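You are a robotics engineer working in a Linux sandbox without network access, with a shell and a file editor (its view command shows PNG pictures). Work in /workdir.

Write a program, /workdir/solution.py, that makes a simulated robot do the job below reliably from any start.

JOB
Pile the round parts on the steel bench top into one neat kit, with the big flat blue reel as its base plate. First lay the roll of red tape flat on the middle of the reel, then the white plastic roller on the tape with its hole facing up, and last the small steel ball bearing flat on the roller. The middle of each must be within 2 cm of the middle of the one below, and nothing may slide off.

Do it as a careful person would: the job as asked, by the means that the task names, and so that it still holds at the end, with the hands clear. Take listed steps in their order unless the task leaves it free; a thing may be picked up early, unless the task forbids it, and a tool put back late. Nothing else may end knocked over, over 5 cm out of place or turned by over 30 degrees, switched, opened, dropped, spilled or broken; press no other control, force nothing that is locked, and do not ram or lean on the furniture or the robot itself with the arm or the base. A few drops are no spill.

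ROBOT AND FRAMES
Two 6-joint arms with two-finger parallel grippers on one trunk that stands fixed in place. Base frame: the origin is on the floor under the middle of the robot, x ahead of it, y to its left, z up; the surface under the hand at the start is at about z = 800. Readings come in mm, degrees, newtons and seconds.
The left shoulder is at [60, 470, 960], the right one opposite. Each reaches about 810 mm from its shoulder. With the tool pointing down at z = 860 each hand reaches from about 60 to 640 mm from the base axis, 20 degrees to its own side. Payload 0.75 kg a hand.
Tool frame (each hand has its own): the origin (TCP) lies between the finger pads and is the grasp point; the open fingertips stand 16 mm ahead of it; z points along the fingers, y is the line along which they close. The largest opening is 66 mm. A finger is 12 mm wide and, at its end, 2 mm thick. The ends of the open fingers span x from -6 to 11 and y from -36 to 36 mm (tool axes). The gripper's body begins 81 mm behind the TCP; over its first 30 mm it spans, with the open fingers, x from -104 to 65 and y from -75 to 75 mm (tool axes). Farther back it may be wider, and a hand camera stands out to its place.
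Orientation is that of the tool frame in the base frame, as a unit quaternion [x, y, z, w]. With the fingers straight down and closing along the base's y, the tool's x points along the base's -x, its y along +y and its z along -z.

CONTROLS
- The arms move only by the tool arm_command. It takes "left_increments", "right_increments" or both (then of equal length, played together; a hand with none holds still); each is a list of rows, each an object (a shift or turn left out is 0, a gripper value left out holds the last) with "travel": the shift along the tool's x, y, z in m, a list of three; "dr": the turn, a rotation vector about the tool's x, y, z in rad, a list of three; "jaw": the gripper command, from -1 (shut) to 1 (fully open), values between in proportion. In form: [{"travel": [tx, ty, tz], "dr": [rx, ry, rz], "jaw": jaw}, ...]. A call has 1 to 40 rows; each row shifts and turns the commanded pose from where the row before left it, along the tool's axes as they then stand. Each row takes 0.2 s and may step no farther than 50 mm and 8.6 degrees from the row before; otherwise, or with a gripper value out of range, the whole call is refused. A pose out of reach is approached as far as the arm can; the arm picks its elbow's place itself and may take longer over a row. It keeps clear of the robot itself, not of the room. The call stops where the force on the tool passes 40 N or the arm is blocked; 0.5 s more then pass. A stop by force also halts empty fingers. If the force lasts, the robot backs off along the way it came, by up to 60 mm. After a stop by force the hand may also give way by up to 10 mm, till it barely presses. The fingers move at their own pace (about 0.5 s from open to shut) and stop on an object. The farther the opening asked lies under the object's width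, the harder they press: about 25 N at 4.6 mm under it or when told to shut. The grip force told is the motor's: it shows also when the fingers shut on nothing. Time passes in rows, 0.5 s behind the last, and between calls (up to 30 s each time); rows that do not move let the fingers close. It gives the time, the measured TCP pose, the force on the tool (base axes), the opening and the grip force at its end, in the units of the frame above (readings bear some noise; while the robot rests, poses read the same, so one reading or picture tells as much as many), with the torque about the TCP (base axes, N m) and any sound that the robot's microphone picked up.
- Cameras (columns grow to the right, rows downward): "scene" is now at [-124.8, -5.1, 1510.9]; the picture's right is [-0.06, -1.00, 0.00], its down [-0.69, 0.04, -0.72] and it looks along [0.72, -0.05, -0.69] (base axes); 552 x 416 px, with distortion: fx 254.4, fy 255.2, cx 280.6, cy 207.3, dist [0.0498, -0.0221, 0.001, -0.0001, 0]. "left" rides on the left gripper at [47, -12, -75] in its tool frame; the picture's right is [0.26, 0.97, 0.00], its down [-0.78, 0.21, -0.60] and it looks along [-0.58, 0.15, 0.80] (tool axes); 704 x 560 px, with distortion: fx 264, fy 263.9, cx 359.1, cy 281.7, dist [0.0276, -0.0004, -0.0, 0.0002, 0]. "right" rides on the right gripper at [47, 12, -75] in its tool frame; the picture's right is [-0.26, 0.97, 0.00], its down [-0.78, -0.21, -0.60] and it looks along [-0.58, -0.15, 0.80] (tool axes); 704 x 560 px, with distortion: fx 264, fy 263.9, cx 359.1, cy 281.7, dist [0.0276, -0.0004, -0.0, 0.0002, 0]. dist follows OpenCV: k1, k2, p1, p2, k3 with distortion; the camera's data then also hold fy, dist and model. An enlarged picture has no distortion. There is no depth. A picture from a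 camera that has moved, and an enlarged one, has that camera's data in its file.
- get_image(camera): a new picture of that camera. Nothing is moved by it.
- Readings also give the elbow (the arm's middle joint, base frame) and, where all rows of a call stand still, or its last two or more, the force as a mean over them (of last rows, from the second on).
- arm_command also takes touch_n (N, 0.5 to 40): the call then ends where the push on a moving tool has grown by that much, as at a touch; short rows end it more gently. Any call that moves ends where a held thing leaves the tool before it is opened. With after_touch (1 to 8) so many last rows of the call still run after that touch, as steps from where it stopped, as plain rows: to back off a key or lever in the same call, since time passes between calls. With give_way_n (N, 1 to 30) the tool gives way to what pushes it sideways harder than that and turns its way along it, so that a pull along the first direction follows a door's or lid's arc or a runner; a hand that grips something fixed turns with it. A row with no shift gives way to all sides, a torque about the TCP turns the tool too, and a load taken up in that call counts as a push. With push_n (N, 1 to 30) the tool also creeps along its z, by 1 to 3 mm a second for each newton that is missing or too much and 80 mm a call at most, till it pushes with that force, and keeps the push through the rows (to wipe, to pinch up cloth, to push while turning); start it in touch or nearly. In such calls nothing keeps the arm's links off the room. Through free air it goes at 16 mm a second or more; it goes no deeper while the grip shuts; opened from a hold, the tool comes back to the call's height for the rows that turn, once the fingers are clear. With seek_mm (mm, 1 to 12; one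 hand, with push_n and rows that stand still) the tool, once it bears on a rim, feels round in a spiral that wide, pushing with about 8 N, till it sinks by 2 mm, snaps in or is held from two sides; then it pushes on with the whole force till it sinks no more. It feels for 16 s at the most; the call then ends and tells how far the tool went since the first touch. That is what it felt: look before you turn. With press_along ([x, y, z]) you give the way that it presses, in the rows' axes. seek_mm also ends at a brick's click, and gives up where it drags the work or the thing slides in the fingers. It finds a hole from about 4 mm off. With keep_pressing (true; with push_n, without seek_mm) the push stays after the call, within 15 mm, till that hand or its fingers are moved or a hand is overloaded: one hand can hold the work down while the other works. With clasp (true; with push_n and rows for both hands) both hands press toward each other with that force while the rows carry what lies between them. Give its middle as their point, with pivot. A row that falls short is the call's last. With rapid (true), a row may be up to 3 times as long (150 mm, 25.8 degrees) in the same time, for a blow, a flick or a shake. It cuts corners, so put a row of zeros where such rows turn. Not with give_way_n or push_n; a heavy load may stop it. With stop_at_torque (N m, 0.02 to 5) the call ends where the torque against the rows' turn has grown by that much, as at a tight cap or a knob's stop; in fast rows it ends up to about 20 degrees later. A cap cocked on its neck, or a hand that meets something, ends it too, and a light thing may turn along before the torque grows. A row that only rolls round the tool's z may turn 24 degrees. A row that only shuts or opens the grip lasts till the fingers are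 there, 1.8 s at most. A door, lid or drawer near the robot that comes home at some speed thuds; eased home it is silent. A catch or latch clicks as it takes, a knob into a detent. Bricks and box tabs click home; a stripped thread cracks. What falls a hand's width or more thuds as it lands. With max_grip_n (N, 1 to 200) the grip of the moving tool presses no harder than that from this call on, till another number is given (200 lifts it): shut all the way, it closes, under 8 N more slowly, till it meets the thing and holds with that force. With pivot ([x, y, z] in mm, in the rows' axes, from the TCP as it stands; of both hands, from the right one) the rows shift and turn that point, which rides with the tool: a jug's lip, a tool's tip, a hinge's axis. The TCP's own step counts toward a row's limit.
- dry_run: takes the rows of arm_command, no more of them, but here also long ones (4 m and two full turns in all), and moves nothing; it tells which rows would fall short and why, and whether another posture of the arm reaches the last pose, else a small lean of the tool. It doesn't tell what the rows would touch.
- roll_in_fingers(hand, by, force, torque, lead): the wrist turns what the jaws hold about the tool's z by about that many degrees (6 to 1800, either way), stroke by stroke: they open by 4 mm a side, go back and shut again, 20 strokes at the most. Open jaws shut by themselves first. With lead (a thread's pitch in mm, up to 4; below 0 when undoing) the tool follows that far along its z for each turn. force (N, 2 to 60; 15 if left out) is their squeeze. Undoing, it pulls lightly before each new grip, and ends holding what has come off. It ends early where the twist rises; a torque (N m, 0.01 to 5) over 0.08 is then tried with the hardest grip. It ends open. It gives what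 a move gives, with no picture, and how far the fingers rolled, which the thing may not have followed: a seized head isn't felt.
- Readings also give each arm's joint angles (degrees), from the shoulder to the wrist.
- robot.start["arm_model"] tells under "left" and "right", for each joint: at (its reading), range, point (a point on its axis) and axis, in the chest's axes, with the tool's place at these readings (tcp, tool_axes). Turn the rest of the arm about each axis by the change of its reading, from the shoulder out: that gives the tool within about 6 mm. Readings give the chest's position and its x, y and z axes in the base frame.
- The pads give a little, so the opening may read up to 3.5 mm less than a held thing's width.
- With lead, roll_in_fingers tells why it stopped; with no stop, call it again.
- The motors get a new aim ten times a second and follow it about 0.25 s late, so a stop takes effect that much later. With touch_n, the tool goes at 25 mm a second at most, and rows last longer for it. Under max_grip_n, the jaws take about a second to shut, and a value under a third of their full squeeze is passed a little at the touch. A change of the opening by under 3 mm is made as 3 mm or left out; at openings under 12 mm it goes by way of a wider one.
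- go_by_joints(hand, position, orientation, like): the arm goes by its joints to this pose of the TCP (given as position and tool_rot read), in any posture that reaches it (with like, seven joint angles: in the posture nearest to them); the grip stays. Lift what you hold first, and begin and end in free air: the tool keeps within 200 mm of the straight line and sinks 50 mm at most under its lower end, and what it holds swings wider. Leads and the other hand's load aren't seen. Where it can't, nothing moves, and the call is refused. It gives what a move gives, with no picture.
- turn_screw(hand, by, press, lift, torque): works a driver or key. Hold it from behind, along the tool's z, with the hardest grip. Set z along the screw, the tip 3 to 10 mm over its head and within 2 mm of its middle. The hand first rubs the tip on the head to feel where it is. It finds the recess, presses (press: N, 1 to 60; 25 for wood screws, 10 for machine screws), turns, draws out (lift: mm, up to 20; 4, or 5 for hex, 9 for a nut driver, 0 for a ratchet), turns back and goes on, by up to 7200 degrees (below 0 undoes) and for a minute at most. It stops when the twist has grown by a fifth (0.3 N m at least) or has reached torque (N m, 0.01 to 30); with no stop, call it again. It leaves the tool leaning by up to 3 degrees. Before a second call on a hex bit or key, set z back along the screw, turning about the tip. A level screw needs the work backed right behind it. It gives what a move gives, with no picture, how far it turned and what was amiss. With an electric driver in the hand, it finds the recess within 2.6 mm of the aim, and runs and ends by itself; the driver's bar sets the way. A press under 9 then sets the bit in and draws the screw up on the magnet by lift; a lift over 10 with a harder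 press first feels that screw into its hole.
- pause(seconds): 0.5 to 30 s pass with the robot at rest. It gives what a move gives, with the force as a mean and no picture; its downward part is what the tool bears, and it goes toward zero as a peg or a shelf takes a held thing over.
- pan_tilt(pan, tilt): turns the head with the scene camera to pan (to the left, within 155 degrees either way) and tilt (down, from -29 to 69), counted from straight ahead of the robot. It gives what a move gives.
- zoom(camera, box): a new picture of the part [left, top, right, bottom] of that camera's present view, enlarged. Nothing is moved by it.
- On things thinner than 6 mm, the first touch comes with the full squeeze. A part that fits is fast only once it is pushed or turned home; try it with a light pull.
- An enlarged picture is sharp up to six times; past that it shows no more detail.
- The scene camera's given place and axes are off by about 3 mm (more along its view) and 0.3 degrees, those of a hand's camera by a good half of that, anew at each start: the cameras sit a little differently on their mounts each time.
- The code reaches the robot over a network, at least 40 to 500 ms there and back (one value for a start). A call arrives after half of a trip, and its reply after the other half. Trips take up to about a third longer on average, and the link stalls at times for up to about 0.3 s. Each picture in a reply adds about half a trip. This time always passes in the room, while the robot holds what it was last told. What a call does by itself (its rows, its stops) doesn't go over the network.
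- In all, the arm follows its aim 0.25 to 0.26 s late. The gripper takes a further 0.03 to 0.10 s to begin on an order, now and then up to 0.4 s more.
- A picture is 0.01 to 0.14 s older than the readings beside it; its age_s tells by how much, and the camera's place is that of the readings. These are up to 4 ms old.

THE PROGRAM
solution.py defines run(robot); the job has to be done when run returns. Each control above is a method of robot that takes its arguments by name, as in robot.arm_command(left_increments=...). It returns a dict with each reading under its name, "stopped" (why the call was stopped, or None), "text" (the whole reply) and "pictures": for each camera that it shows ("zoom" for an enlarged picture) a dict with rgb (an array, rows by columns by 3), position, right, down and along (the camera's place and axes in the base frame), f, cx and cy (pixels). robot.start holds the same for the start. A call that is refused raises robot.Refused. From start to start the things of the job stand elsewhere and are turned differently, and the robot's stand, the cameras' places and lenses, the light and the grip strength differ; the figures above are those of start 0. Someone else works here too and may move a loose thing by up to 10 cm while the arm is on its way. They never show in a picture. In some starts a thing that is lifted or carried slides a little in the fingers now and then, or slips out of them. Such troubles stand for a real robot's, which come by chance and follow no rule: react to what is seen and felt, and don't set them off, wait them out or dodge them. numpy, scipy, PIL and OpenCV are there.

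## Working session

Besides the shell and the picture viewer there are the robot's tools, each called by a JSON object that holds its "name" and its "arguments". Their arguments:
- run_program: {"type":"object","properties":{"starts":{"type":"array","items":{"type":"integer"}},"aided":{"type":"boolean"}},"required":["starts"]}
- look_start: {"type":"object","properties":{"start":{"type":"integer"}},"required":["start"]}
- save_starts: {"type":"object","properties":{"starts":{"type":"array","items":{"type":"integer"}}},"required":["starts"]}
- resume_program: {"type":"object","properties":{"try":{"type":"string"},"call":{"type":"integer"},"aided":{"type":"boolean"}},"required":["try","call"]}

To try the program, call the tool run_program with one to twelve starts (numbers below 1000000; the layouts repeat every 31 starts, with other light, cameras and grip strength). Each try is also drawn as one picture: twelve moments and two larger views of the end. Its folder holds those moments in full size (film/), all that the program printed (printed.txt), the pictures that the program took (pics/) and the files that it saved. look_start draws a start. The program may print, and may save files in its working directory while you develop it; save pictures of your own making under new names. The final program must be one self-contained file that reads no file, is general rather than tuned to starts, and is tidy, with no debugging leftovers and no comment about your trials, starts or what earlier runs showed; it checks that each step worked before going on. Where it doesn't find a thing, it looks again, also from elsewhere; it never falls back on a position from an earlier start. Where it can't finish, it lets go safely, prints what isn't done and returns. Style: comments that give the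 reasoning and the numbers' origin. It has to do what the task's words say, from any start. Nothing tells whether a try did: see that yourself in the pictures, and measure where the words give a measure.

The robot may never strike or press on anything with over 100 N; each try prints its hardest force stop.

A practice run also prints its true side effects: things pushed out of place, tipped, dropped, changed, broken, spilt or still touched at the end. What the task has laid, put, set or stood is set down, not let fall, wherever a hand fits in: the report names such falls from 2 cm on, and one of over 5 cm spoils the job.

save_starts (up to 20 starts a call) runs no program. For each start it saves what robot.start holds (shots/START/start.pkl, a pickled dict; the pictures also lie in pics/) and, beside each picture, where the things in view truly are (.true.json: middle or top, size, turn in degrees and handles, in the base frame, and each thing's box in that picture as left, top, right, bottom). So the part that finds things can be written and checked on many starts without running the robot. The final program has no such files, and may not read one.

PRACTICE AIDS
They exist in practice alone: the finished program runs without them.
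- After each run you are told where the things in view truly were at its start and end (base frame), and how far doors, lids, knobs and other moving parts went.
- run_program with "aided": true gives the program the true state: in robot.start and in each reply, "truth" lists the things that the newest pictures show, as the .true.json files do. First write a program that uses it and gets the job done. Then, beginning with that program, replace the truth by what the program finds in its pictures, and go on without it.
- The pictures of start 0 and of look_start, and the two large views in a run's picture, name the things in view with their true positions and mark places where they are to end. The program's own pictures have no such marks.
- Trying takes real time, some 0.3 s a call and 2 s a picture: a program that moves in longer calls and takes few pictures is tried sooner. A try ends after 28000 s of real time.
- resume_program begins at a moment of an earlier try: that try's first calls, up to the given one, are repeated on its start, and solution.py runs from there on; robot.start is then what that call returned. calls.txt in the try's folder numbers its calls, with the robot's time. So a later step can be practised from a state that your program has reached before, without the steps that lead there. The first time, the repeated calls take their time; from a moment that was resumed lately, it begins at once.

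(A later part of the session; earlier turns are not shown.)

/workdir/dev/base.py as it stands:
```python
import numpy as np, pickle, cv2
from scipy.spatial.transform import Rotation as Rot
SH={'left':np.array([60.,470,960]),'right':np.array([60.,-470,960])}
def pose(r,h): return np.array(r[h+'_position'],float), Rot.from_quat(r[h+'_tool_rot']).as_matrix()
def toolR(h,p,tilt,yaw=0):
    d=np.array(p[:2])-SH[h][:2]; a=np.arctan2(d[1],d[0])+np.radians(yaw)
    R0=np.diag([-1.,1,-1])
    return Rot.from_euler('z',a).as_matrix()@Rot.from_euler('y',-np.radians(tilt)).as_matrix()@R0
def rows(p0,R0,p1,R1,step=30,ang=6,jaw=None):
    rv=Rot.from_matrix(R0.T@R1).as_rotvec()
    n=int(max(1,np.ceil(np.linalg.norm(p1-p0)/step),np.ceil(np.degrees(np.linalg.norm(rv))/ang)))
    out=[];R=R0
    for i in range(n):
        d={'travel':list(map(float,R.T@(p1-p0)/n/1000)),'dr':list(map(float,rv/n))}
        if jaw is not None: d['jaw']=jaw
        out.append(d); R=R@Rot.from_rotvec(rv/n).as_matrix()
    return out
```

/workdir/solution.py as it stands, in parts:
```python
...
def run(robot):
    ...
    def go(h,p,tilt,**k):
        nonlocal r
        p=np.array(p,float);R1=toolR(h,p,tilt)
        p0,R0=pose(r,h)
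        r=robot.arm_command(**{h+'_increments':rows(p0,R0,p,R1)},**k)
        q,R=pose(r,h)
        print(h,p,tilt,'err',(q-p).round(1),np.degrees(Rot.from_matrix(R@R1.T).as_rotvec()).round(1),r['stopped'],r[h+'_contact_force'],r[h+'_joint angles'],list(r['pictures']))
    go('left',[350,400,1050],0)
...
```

```bash
cd /workdir; ls runs/003_start0 runs/003_start0/pics; cat runs/003_start0/printed.txt | cut -c1-600 | head -50; cat runs/003_start0/calls.txt | cut -c1-200
cat > dev/mont.py <<'EOF'
import sys,cv2,numpy as np
out,cols=sys.argv[1],int(sys.argv[2]); fs=sys.argv[3:]
ims=[cv2.imread(f) for f in fs]
W=min(704,1700//cols); H=int(W*0.8)
o=[]
for f,im in zip(fs,ims):
    s=min(W/im.shape[1],H/im.shape[0]); im=cv2.resize(im,None,fx=s,fy=s,interpolation=cv2.INTER_AREA if s<1 else cv2.INTER_CUBIC)
    c=np.zeros((H,W,3),np.uint8); c[:im.shape[0],:im.shape[1]]=im[:H,:W]
    cv2.putText(c,'/'.join(f.split('/')[-3:]).replace('/pics',''),(4,14),0,0.45,(0,255,255),1); o.append(c)
while len(o)%cols:o.append(np.zeros_like(o[0]))
cv2.imwrite(out,np.vstack([np.hstack(o[i:i+cols]) for i in range(0,len(o),cols)]))
EOF
python3 dev/mont.py /tmp/a.png 2 runs/003_start0/pics/*zoom*.png
```

```text
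runs/003_start0:
calls.txt
film
film.png
pics
printed.txt
solution.py

runs/003_start0/pics:
000_left.json
000_left.png
000_right.json
000_right.png
000_scene.json
000_scene.png
012_scene.json
012_scene.png
013_zoom.json
013_zoom.png
014_zoom.json
014_zoom.png
015_zoom.json
015_zoom.png
016_zoom.json
016_zoom.png
<class 'list'> [{'name': 'insulating tape', 'centre': [579.0, -221.0, 809.0], 'size': [62.0, 62.0, 19.0], 'yaw': -83.0, 'tilt': 0, 'foot_top_z': [800.0, 819.0]}, {'name': 'component reel', 'centre': [596.0, 42.0, 806.0], 'size': [176.0, 176.0, 12.0], 'yaw': 46.0, 'tilt': 0, 'foot_top_z': [800.0, 812.0]}, {'name': 'idler roller', 'centre': [460.0, 242.0, 815.0], 'size': [59.0, 59.0, 30.0], 'yaw': 120.0, 'tilt': 0, 'foot_top_z': [800.0, 830.0]}, {'name': 'ball bearing', 'centre': [334.0, -167.0, 806.0], 'size': [40.0, 40.0, 12.0], 'yaw': 147.0, 'tilt': 0, 'foot_top_z': [800.0, 812.0]}, {'name': 
left [ 350.  400. 1050.] 0 err [ 3.1 -1.6 -2.7] [-0.5  1.   0. ] None [14.7, -4.4, 6.3] [13.3, -10.2, 0.0, 103.8, 0.7, 87.4, -0.3] []
t: 2.7
left_position: [353.1, 398.4, 1047.3]
left_tool_rot: [0.118, 0.993, -0.005, -0.008]
left_contact_force: [14.7, -4.4, 6.3]
left_wrist_torque: [0.1, 0.36, 0.04]
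left_grip_width: 66.1
left_grasp_force: 0.1
left_joint angles: [13.3, -10.2, 0.0, 103.8, 0.7, 87.4, -0.3]
left_elbow: [65.1, 469.0, 1265.9]
right_position: [312.6, -731.4, 1018.6]
right_tool_rot: [0.0, 1.0, 0.012, -0.012]
right_contact_force: [1.7, -1.1, 1.9]
right_wrist_torque: [0.07, 0.17, -0.04]
right_grip_width: 66.1
right_grasp_force: 0.0
right_joint angles: [-45.9, 2.6, 0.0, 94.8, -0.1, 84.6, -46.0]
right_elbow: [111.0, -522.9, 1256.8]
left joints allow a turn about the tool's z of: [170.0, -170.0]
chest position: [0.1, -0.0, 960.0]
chest axes: [[1.0, 0.0, 0.0], [0.0, 1.0, 0.0], [0.0, 0.0, 1.0]]
head pan, tilt: [-3.6, 43.7]
[353.0, 399.5, 1047.2] 3.8
[353.0, 399.5, 1047.2] 4.8
[353.0, 399.5, 1047.2] 5.9
[350.8, 399.9, 1046.8] 7.0
[348.9, 400.7, 1046.6] 8.0
[346.7, 401.5, 1046.9] 9.1
[344.7, 401.9, 1046.3] 10.2
[342.9, 402.3, 1046.8] 11.2
taken
{'position': array([-124.8,   -5.1, 1510.9]), 'right': array([-0.063, -0.998,  0.   ]), 'down': array([-0.6892,  0.0435, -0.7233]), 'along': array([ 0.7219, -0.0456, -0.6905]), 'f': 1539.7, 'cx': -87.2, 'cy': 135.3, 'age_s': 0.037, 'rgb': (417, 552, 3)}
{'position': array([-124.8,   -5.1, 1510.9]), 'right': array([-0.063, -0.998,  0.   ]), 'down': array([-0.6892,  0.0435, -0.7233]), 'along': array([ 0.7219, -0.0456, -0.6905]), 'f': 1531.7, 'cx': 423.2, 'cy': 177.3, 'age_s': 0.042, 'rgb': (417, 552, 3)}
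{'position': array([-124.8,   -5.1, 1510.9]), 'right': array([-0.063, -0.998,  0.   ]), 'down': array([-0.6892,  0.0435, -0.7233]), 'along': array([ 0.7219, -0.0456, -0.6905]), 'f': 1546.6, 'cx': 755.1, 'cy': 14.6, 'age_s': 0.04, 'rgb': (417, 552, 3)}
{'position': array([-124.8,   -5.1, 1510.9]), 'right': array([-0.063, -0.998,  0.   ]), 'down': array([-0.6892,  0.0435, -0.7233]), 'along': array([ 0.7219, -0.0456, -0.6905]), 'f': 1534.4, 'cx': 33.8, 'cy': -133.1, 'age_s': 0.036, 'rgb': (417, 552, 3)}
Traceback (most recent call last):
  File "solution.py", line 40, in run
    go('right',[330,-450,1020],0)
    ~~^^^^^^^^^^^^^^^^^^^^^^^^^^^
  File "solution.py", line 26, in go
    p0,R0=pose(r,h)
          ~~~~^^^^^
  File "solution.py", line 4, in pose
    def pose(r,h): return np.array(r[h+'_position'],float), Rot.from_quat(r[h+'_tool_rot']).as_matrix()
                                   ~^^^^^^^^^^^^^^^
1 2.7 s arm_command
2 3.8 s arm_command
3 4.8 s arm_command
4 5.9 s arm_command
5 7.0 s arm_command
6 8.0 s arm_command
7 9.1 s arm_command
8 10.2 s arm_command
9 11.2 s arm_command
10 11.6 s get_image
11 12.1 s zoom
12 12.7 s zoom
13 13.3 s zoom
14 13.8 s zoom
```

View /tmp/a.png

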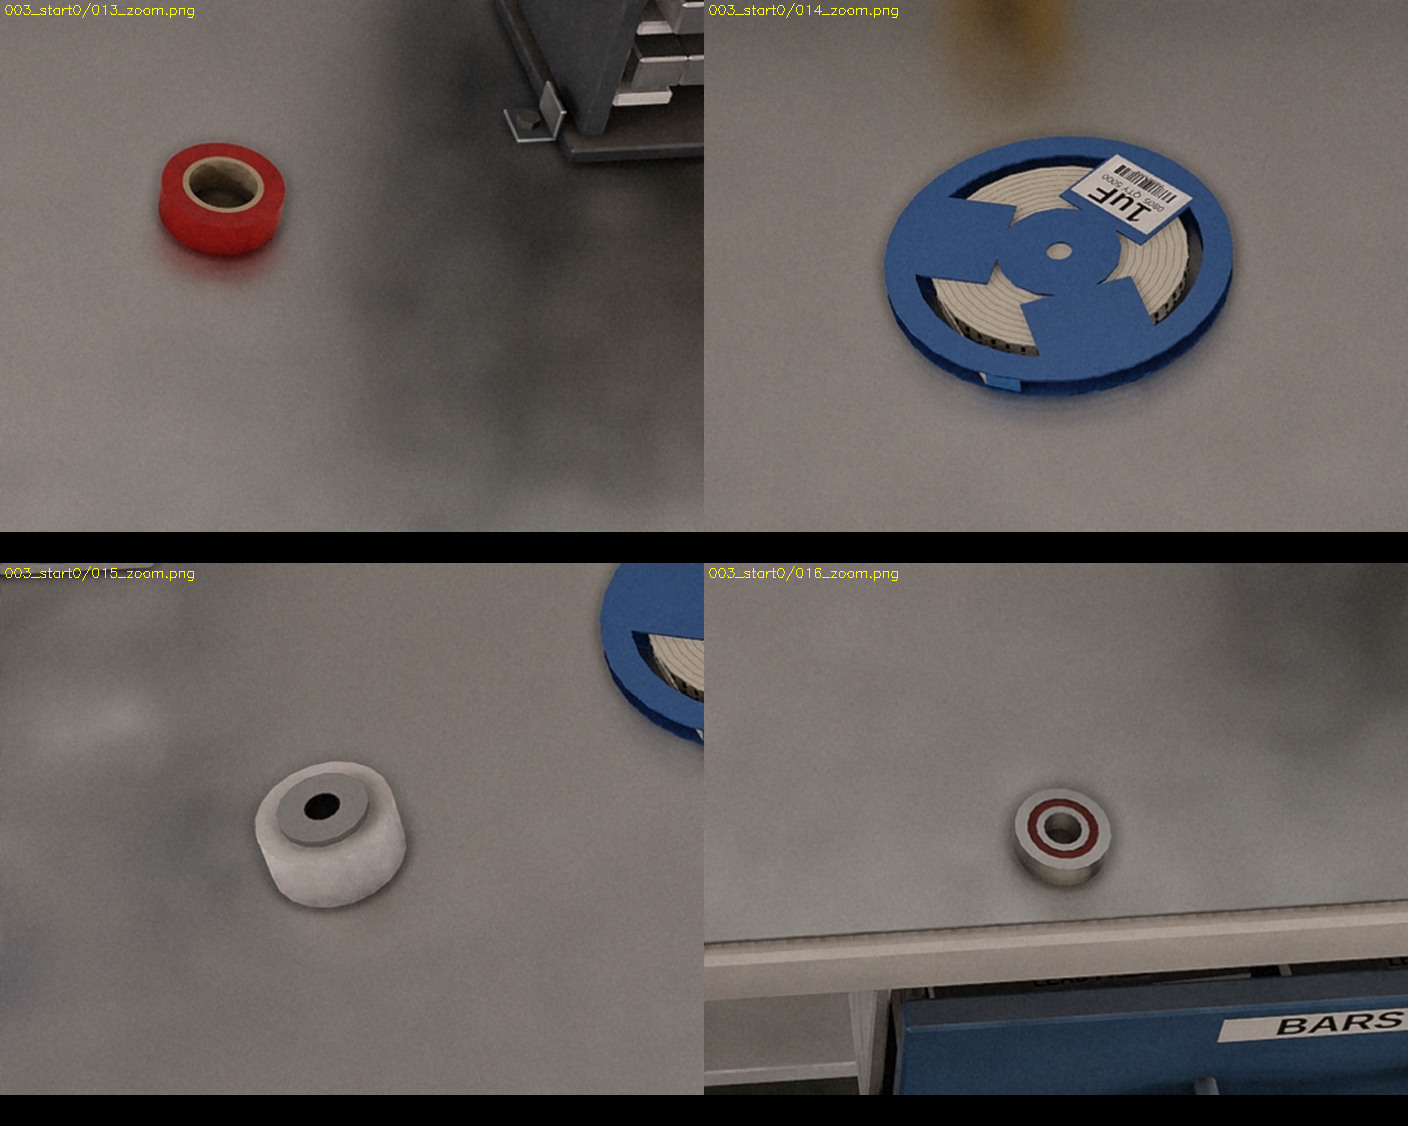

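```bash
cd /workdir; cat dev/base.py > solution.py; cat >> solution.py <<'EOF'
def run(robot):
    r=robot.start
    C={h:pose(r,h) for h in SH}
    def go(h,p,tilt,**k):
        nonlocal r
        p=np.array(p,float);R1=toolR(h,p,tilt)
        p0,R0=C[h]
        r=robot.arm_command(**{h+'_increments':rows(p0,R0,p,R1)},**k)
        C[h]=(p,R1)
        q,R=pose(r,h)
        print(h,p,tilt,'err',(q-p).round(1),np.degrees(Rot.from_matrix(R@R1.T).as_rotvec()).round(1),r['stopped'],r[h+'_contact_force'],r[h+'_joint angles'],r['text'][:r['text'].find('t: ')])
    def jaw(h,j):
        r=robot.arm_command(**{h+'_increments':[{'jaw':j}]}); print(j,r[h+'_grip_width'])
    go('left',[350,400,1050],0)
    go('right',[330,-450,1020],0)
    go('right',[480,-270,950],30)
    go('right',[550,-235,870],30)
    r2=robot.get_image(camera='right')
    z=robot.zoom(camera='scene',box=[260,130,400,235])
    z=robot.zoom(camera='right',box=[250,180,470,355]); print({k:(v if k!='rgb' else v.shape) for k,v in z['pictures']['zoom'].items()})
    go('right',[334,-167,900],30)
    go('right',[320,-180,850],30)
    r2=robot.get_image(camera='right')
    jaw('right',0)
    r2=robot.get_image(camera='right')
    jaw('right',-1)
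    r2=robot.get_image(camera='right')
    go('right',[330,-450,1020],0)
    go('left',[440,255,900],30)
    go('left',[440,255,875],30)
    r2=robot.get_image(camera='left')
    z=robot.zoom(camera='left',box=[250,180,470,355])
    go('left',[570,60,900],35)
    r2=robot.get_image(camera='left')
    r2=robot.get_image(camera='scene')
    z=robot.zoom(camera='scene',box=[170,120,330,240])
    go('left',[610,-109,920],50)
    go('left',[610,-109,920],60)
    r2=robot.get_image(camera='left')
    z=robot.zoom(camera='scene',box=[170,120,330,240])
    go('left',[400,300,950],0)
    r2=robot.get_image(camera='right')
EOF
```

```text
(no output)
```

{"name": "run_program", "arguments": {"starts": [0], "aided": true}}

```text
start 0: the program ran to its end; ended at 40 s after 29 calls; force stops 0; side effects: none; picture: runs/004_start0/film.png
truly, at the start (base frame, mm): insulating tape middle [579.0, -221.0, 809.0], turned -83.0 degrees; component reel middle [596.0, 42.0, 806.0], turned 46.0 degrees; idler roller middle [460.0, 242.0, 815.0], turned 120.0 degrees; ball bearing middle [334.0, -167.0, 806.0], turned 147.0 degrees; paste stencil middle [449.0, -745.0, 810.0], turned 90.0 degrees; open paste jar middle [460.0, 436.0, 833.0], turned -90.0 degrees
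truly, at the end (base frame, mm): insulating tape middle [572.0, -273.0, 809.0], turned -81.0 degrees; component reel middle [596.0, 42.0, 806.0], turned 46.0 degrees; idler roller middle [460.0, 242.0, 815.0], turned 120.0 degrees; ball bearing middle [334.0, -167.0, 806.0], turned 147.0 degrees; open paste jar middle [460.0, 436.0, 833.0], turned -90.0 degrees; lid middle [450.0, 676.0, 868.0], turned -80.0 degrees; solder paste jar middle [450.0, 676.0, 836.0], turned -80.0 degrees; paste stencil middle [449.0, -745.0, 810.0], turned 90.0 degrees; viscometer spindle middle [740.0, 480.0, 1047.0], turned to 0.0 degrees (shut 0.0, open 360.0); solder bar middle [371.0, -390.0, 612.0], turned -88.0 degrees; paste spatula middle [370.0, 595.0, 613.0], turned -96.0 degrees; bars drawer middle [479.0, -300.0, 633.0], slid to 0.0 (shut 0.0, open 363.0); spatulas drawer middle [479.0, 600.0, 633.0], slid to 0.0 (shut 0.0, open 363.0)
truly, parts that move: viscometer power switch turns from 0 (shut) to 90 (open) degrees: 0 at the start, 0 to 0 on the way, 0 at the end; viscometer spindle turns from 0 (shut) to 360 (open) degrees: 0 at the start, 0 to 0 on the way, 0 at the end; bars drawer slides from 0 (shut) to 363 (open) mm: 0 at the start, 0 to 0 on the way, 0 at the end; tension gauge power switch turns from 0 (shut) to 90 (open) degrees: 0 at the start, 0 to 0 on the way, 0 at the end; spatulas drawer slides from 0 (shut) to 363 (open) mm: 0 at the start, 0 to 0 on the way, 0 at the end
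left [ 350.  400. 1050.] 0 err [ 3.1 -1.6 -2.7] [-0.5  1.   0. ] None [14.7, -4.4, 6.3] [13.3, -10.2, 0.0, 103.8, 0.7, 87.4, -0.3] 
right [ 330. -450. 1020.] 0 err [ 0.  -2.  -2.9] [-0.6  1.  -0.1] None [5.9, -0.1, 0.9] [4.2, -15.3, 0.0, 114.6, -0.5, 81.8, 0.1] 
right [ 480. -270.  950.] 30 err [-3.2 -4.3 -3.2] [-0.9  0.8 -0.5] None [-11.8, -6.6, -0.9] [25.4, 6.6, 0.0, 108.9, -1.1, 35.7, 1.0] 
right [ 550. -235.  870.] 30 err [-3.7 -5.1 -3.3] [-1.2  0.6 -0. ] None [-13.1, -7.1, 1.8] [25.6, 26.6, 0.0, 95.6, -1.6, 29.0, 1.0] 
{'position': array([ 472.3, -260.4,  908.3]), 'right': array([-0.2152,  0.9703,  0.1104]), 'down': array([ 0.4322, -0.0067,  0.9018]), 'along': array([ 0.8758,  0.2419, -0.4179]), 'f': 848.7, 'cx': 349.1, 'cy': 326.7, 'age_s': 0.046, 'rgb': (563, 704, 3)}
right [ 334. -167.  900.] 30 err [  2.1  -3.6 -12.3] [-2.   0.8 -0.4] None [8.8, 9.4, -4.7] [47.7, 4.3, 0.0, 125.1, -2.2, 22.6, 1.8] 
right [ 320. -180.  850.] 30 err [ 3.1 -1.1  0.8] [-0.6 -0.4 -0.2] None [2.6, 1.0, 6.3] [48.0, 6.8, 0.0, 132.2, -3.2, 11.2, 2.7] 
0 33.0
-1 0.0
right [ 330. -450. 1020.] 0 err [-2.5  1.9 -3.9] [-0.6  0.4  0. ] None [-5.6, -0.1, -7.2] [5.1, -16.0, 0.0, 115.4, -0.6, 81.1, 0.9] 
left [440. 255. 900.] 30 err [1.7 0.9 7.3] [-0.8 -0.3  0.4] None [3.0, -2.4, 7.1] [29.0, 6.0, 0.0, 119.2, 1.4, 24.1, -1.1] 
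left [440. 255. 875.] 30 err [ 1.6 -0.4  8. ] [-0.9 -0.6  0.2] None [3.0, -2.7, 6.5] [29.2, 9.0, 0.0, 120.9, 1.5, 19.3, -1.3] 
left [570.  60. 900.] 35 err [-2.4  2.6  2. ] [-0.1  0.4  0.2] None [-20.1, 17.2, -1.7] [38.7, 42.5, 0.0, 62.0, 0.3, 40.8, -0.1] 
left [ 610. -109.  920.] 50 err [-14.9  76.2  -7.6] [4.6 5.  3.6] None [-9.6, 10.2, 3.8] [43.2, 68.2, 0.0, 13.7, -0.1, 54.9, 0.5] 
left [ 610. -109.  920.] 60 err [-17.1  73.1 -32.6] [5.8 6.1 3.4] None [26.8, -25.1, -3.3] [43.6, 57.3, 0.0, 44.4, -0.6, 26.8, 1.0] 
left [400. 300. 950.] 0 err [-32.8  52.8  33.6] [3.8 5.2 3.3] None [14.5, -6.1, 1.1] [21.8, 0.2, 0.0, 104.8, -1.5, 81.3, -1.2]
```

```bash
cd /workdir; ls runs/004_start0/pics/*.png; python3 dev/mont.py /tmp/a.png 3 $(ls runs/004_start0/pics/*.png | grep -v 000_)
```

```text
runs/004_start0/pics/000_left.png
runs/004_start0/pics/000_right.png
runs/004_start0/pics/000_scene.png
runs/004_start0/pics/006_right.png
runs/004_start0/pics/007_zoom.png
runs/004_start0/pics/009_zoom.png
runs/004_start0/pics/012_right.png
runs/004_start0/pics/015_right.png
runs/004_start0/pics/017_right.png
runs/004_start0/pics/022_left.png
runs/004_start0/pics/023_zoom.png
runs/004_start0/pics/026_left.png
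runs/004_start0/pics/027_scene.png
runs/004_start0/pics/028_zoom.png
runs/004_start0/pics/031_left.png
runs/004_start0/pics/032_zoom.png
runs/004_start0/pics/035_right.png
```

View /tmp/a.png

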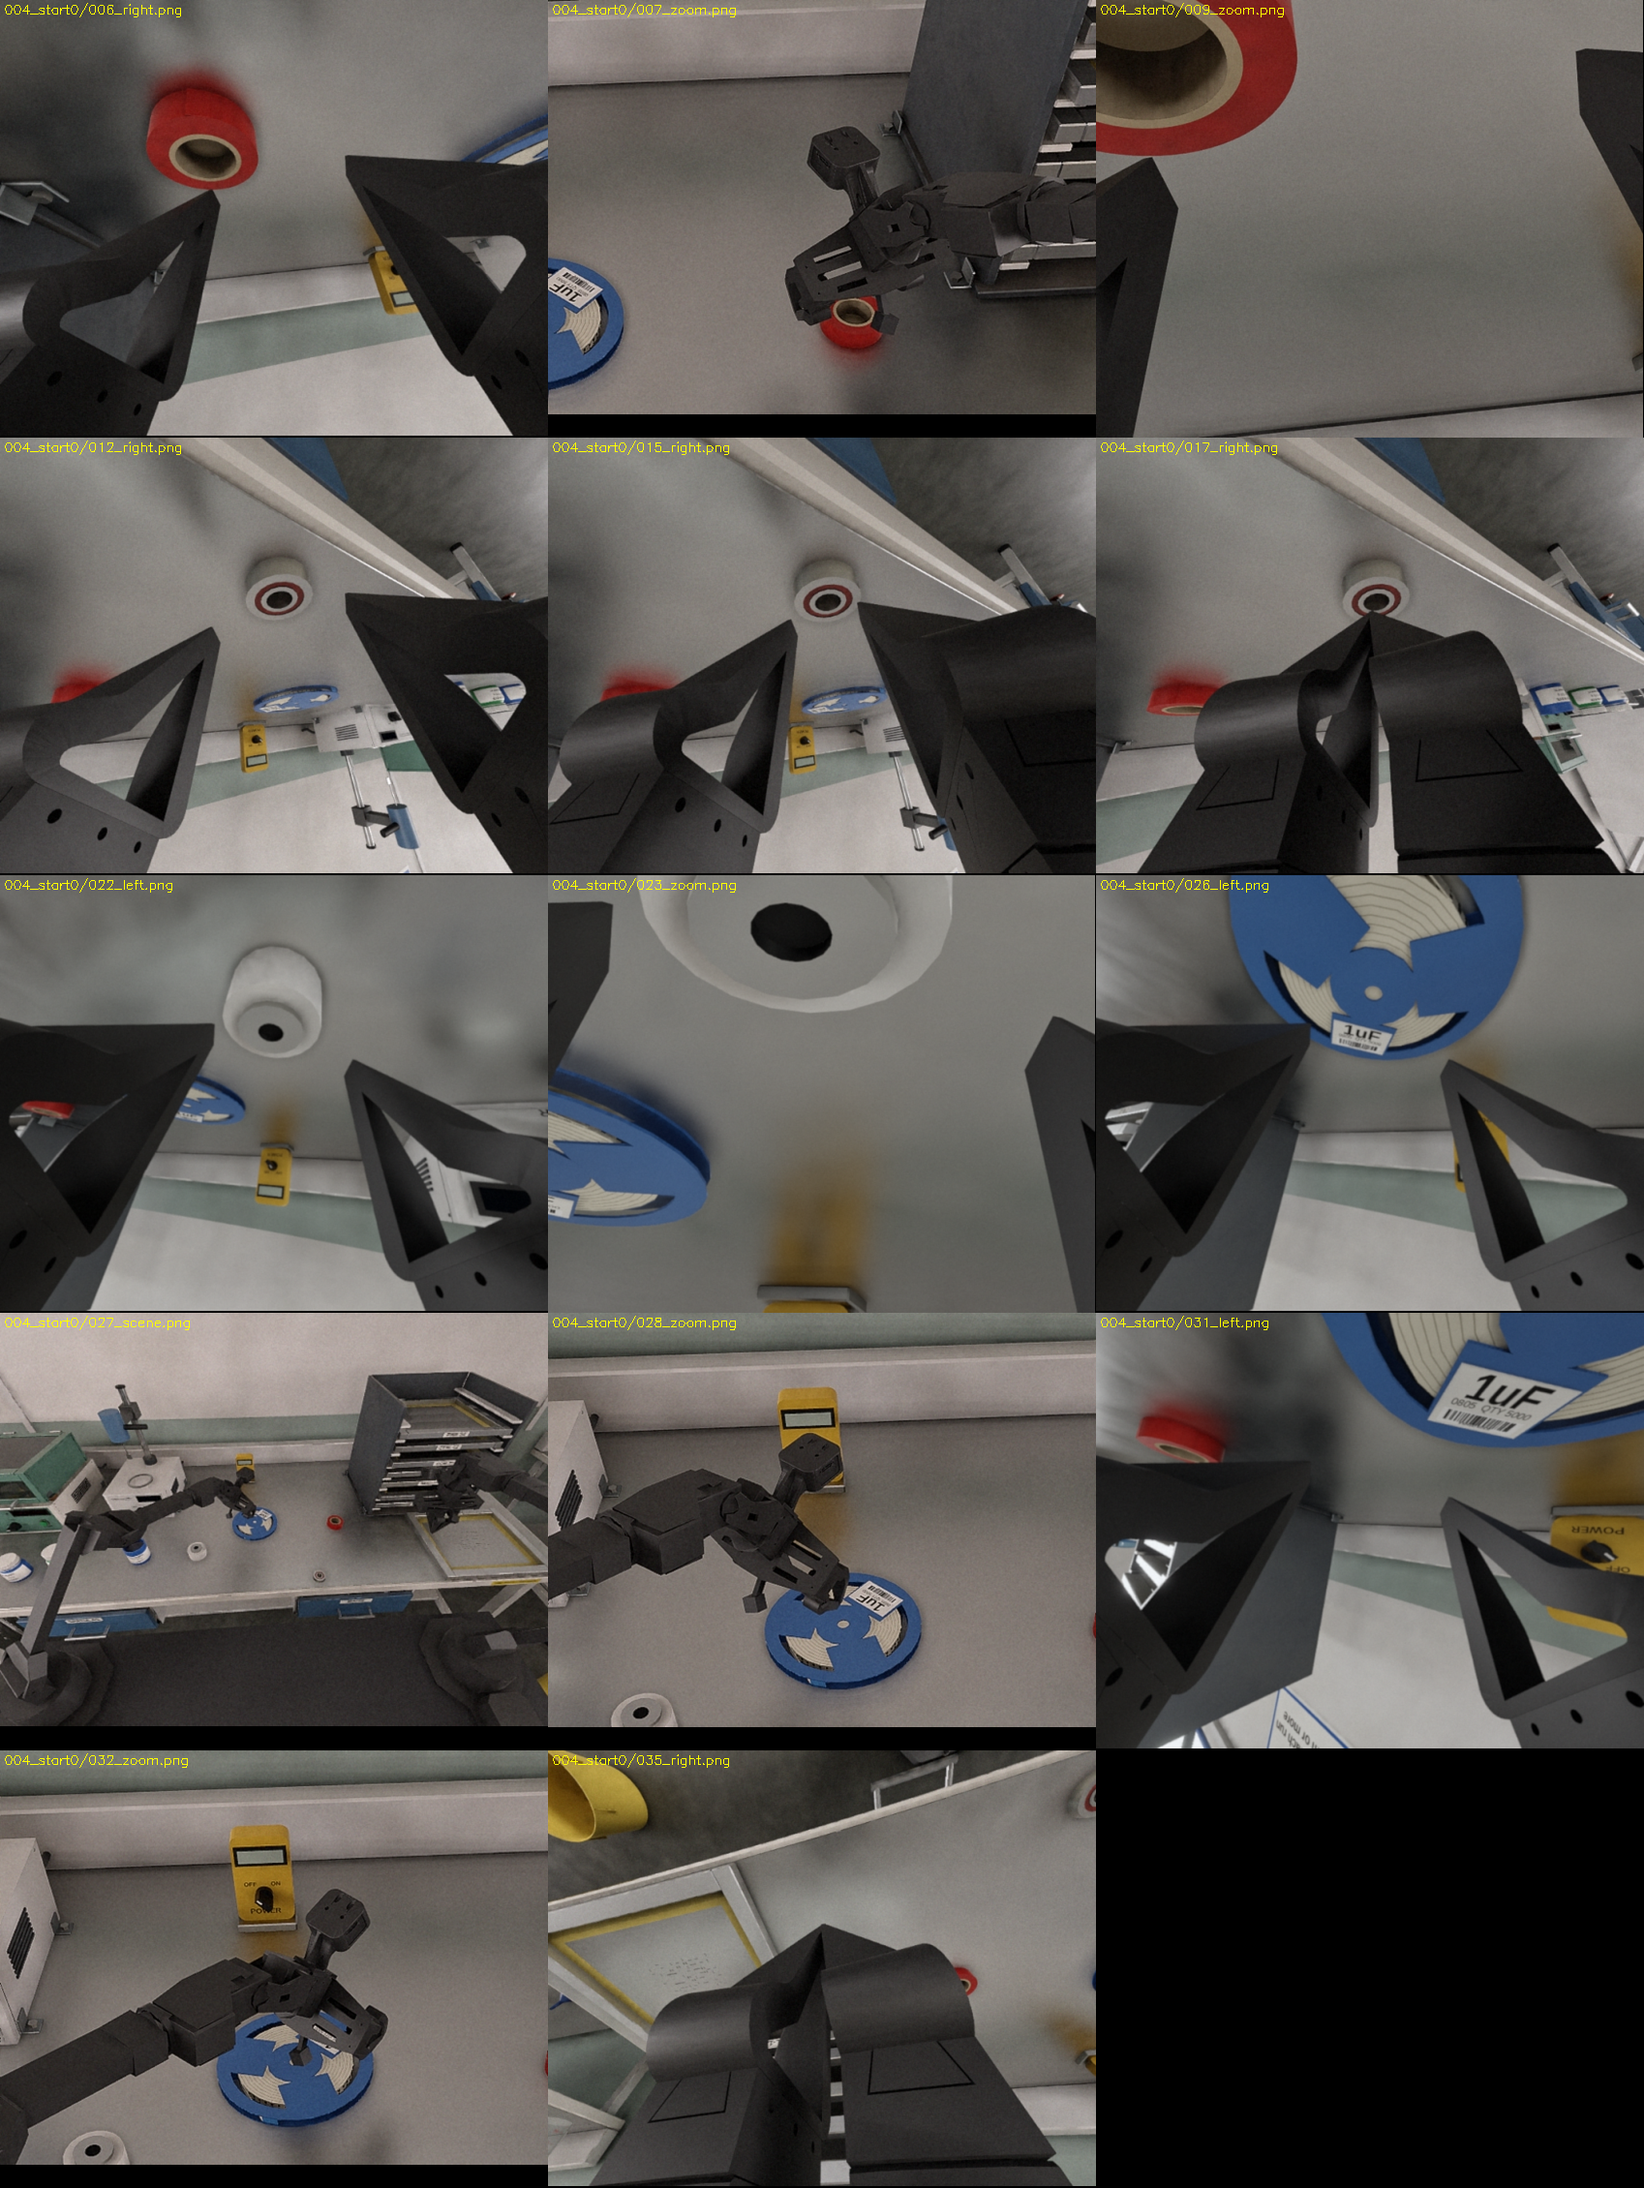

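```bash
cd /workdir; cat > dev/cam.py <<'EOF'
import numpy as np, json, cv2, pickle
def load(path):
    c=json.load(open(path.replace('.png','.json')))
    for k in ('position','right','down','along','dist'):
        if k in c: c[k]=np.array(c[k],float)
    c['rgb']=cv2.imread(path)[:,:,::-1].copy()
    return c
def proj(c,P):
    R=np.array([c['right'],c['down'],c['along']])
    q=(np.asarray(P,float)-c['position'])@R.T
    x,y=q[...,0]/q[...,2],q[...,1]/q[...,2]
    if 'dist' in c:
        k1,k2,p1,p2,k3=c['dist']; r2=x*x+y*y; g=1+r2*(k1+r2*(k2+r2*k3))
        x,y=x*g+2*p1*x*y+p2*(r2+2*x*x), y*g+p1*(r2+2*y*y)+2*p2*x*y
    return np.stack([c['f']*x+c['cx'],c.get('fy',c['f'])*y+c['cy']],-1)
def top(c,x0,x1,y0,y1,z,res):
    X,Y=np.meshgrid(np.arange(x1,x0,-res),np.arange(y1,y0,-res),indexing='ij')
    uv=proj(c,np.stack([X,Y,np.full_like(X,z,float)],-1)).astype(np.float32)
    return cv2.remap(c['rgb'],uv[...,0],uv[...,1],cv2.INTER_CUBIC)
def truth(i):
    th={}
    for c in ['scene','left','right']:
        for t in json.load(open(f'/workdir/shots/{i}/pics/000_{c}.true.json'))['things']: th.setdefault(t['name'],t)
    return th
EOF
cat > /tmp/t.py <<'EOF'
import sys; sys.path.insert(0,'/workdir/dev')
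from cam import *
o=[]
for f,(x,y,z),w in [('013',(579,-221,819),50),('014',(596,42,812),100),('015',(460,242,830),50),('016',(334,-167,812),50)]:
    c=load(f'/workdir/runs/003_start0/pics/{f}_zoom.png')
    im=top(c,x-w,x+w,y-w,y+w,z,w/400)[:800,:800].copy()
    for k in range(0,800,80):
        cv2.line(im,(k,395),(k,405),(0,255,0),1);cv2.line(im,(395,k),(405,k),(0,255,0),1)
    o.append(im)
cv2.imwrite('/tmp/a.png',np.vstack([np.hstack(o[:2]),np.hstack(o[2:])])[:,:,::-1])
o=[]
for i in [12,13,19,24,6,29,21,14]:
    c=load(f'/workdir/shots/{i}/pics/000_scene.png')
    im=top(c,200,1000,-800,800,800,2).copy()
    for y in range(-800,801,100):
        for x in range(200,1001,100): cv2.circle(im,((800-y)//2,(1000-x)//2),2 if y else 4,(0,255,0),-1)
    cv2.putText(im,str(i),(5,20),0,.7,(255,255,0),2)
    o.append(im)
cv2.imwrite('/tmp/b.png',np.vstack([np.hstack(o[k:k+2]) for k in range(0,8,2)])[:,:,::-1])
SH={'L':(60,470),'R':(60,-470)}
def need(p,s,z,reach=590):
    r=np.hypot(p[0]-s[0],p[1]-s[1])
    for t in range(0,90):
        a=np.radians(t)
        if np.hypot(r-200*np.sin(a),z+200*np.cos(a)-960)<reach: return t
    return 99
for i in range(31):
    t=truth(i)
    print(i,' '.join(f"{n.split()[1]} L{need(t[n]['centre'],SH['L'],z)} R{need(t[n]['centre'],SH['R'],z)} |" for n,z in [('component reel',880),('insulating tape',850),('idler roller',860),('ball bearing',850)]))
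EOF
python3 /tmp/t.py
```

```text
0 reel L32 R51 | tape L99 R0 | roller L0 R99 | bearing L33 R0 |
1 reel L52 R21 | tape L99 R0 | roller L0 R27 | bearing L99 R0 |
2 reel L28 R0 | tape L99 R2 | roller L0 R0 | bearing L99 R0 |
3 reel L26 R18 | tape L99 R0 | roller L0 R53 | bearing L99 R0 |
4 reel L38 R35 | tape L99 R0 | roller L0 R33 | bearing L99 R0 |
5 reel L27 R0 | tape L99 R0 | roller L0 R18 | bearing L99 R0 |
6 reel L30 R65 | tape L99 R34 | roller L0 R99 | bearing L99 R0 |
7 reel L0 R0 | tape L99 R0 | roller L0 R99 | bearing L37 R0 |
8 reel L20 R0 | tape L99 R0 | roller L0 R32 | bearing L73 R0 |
9 reel L4 R0 | tape L99 R0 | roller L0 R99 | bearing L99 R0 |
10 reel L37 R33 | tape L43 R0 | roller L0 R99 | bearing L10 R0 |
11 reel L13 R8 | tape L99 R0 | roller L0 R49 | bearing L34 R0 |
12 reel L54 R0 | tape L99 R0 | roller L10 R27 | bearing L99 R0 |
13 reel L69 R14 | tape L99 R2 | roller L0 R21 | bearing L55 R0 |
14 reel L24 R0 | tape L99 R0 | roller L0 R73 | bearing L99 R0 |
15 reel L53 R38 | tape L99 R0 | roller L3 R99 | bearing L60 R0 |
16 reel L17 R44 | tape L99 R0 | roller L0 R99 | bearing L57 R0 |
17 reel L33 R10 | tape L99 R22 | roller L7 R99 | bearing L99 R0 |
18 reel L0 R26 | tape L99 R0 | roller L0 R99 | bearing L51 R0 |
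19 reel L73 R22 | tape L99 R0 | roller L0 R53 | bearing L99 R0 |
20 reel L6 R9 | tape L99 R0 | roller L0 R51 | bearing L56 R0 |
21 reel L66 R0 | tape L99 R0 | roller L0 R29 | bearing L99 R0 |
22 reel L99 R23 | tape L99 R0 | roller L0 R38 | bearing L99 R0 |
23 reel L25 R23 | tape L99 R0 | roller L0 R37 | bearing L5 R0 |
24 reel L44 R2 | tape L99 R0 | roller L0 R19 | bearing L63 R0 |
25 reel L0 R31 | tape L99 R2 | roller L0 R99 | bearing L43 R0 |
26 reel L29 R25 | tape L66 R0 | roller L0 R19 | bearing L99 R0 |
27 reel L26 R0 | tape L99 R3 | roller L0 R0 | bearing L99 R0 |
28 reel L6 R33 | tape L99 R0 | roller L0 R99 | bearing L19 R0 |
29 reel L21 R0 | tape L99 R17 | roller L0 R42 | bearing L99 R0 |
30 reel L3 R44 | tape L99 R0 | roller L0 R99 | bearing L45 R0 |
```

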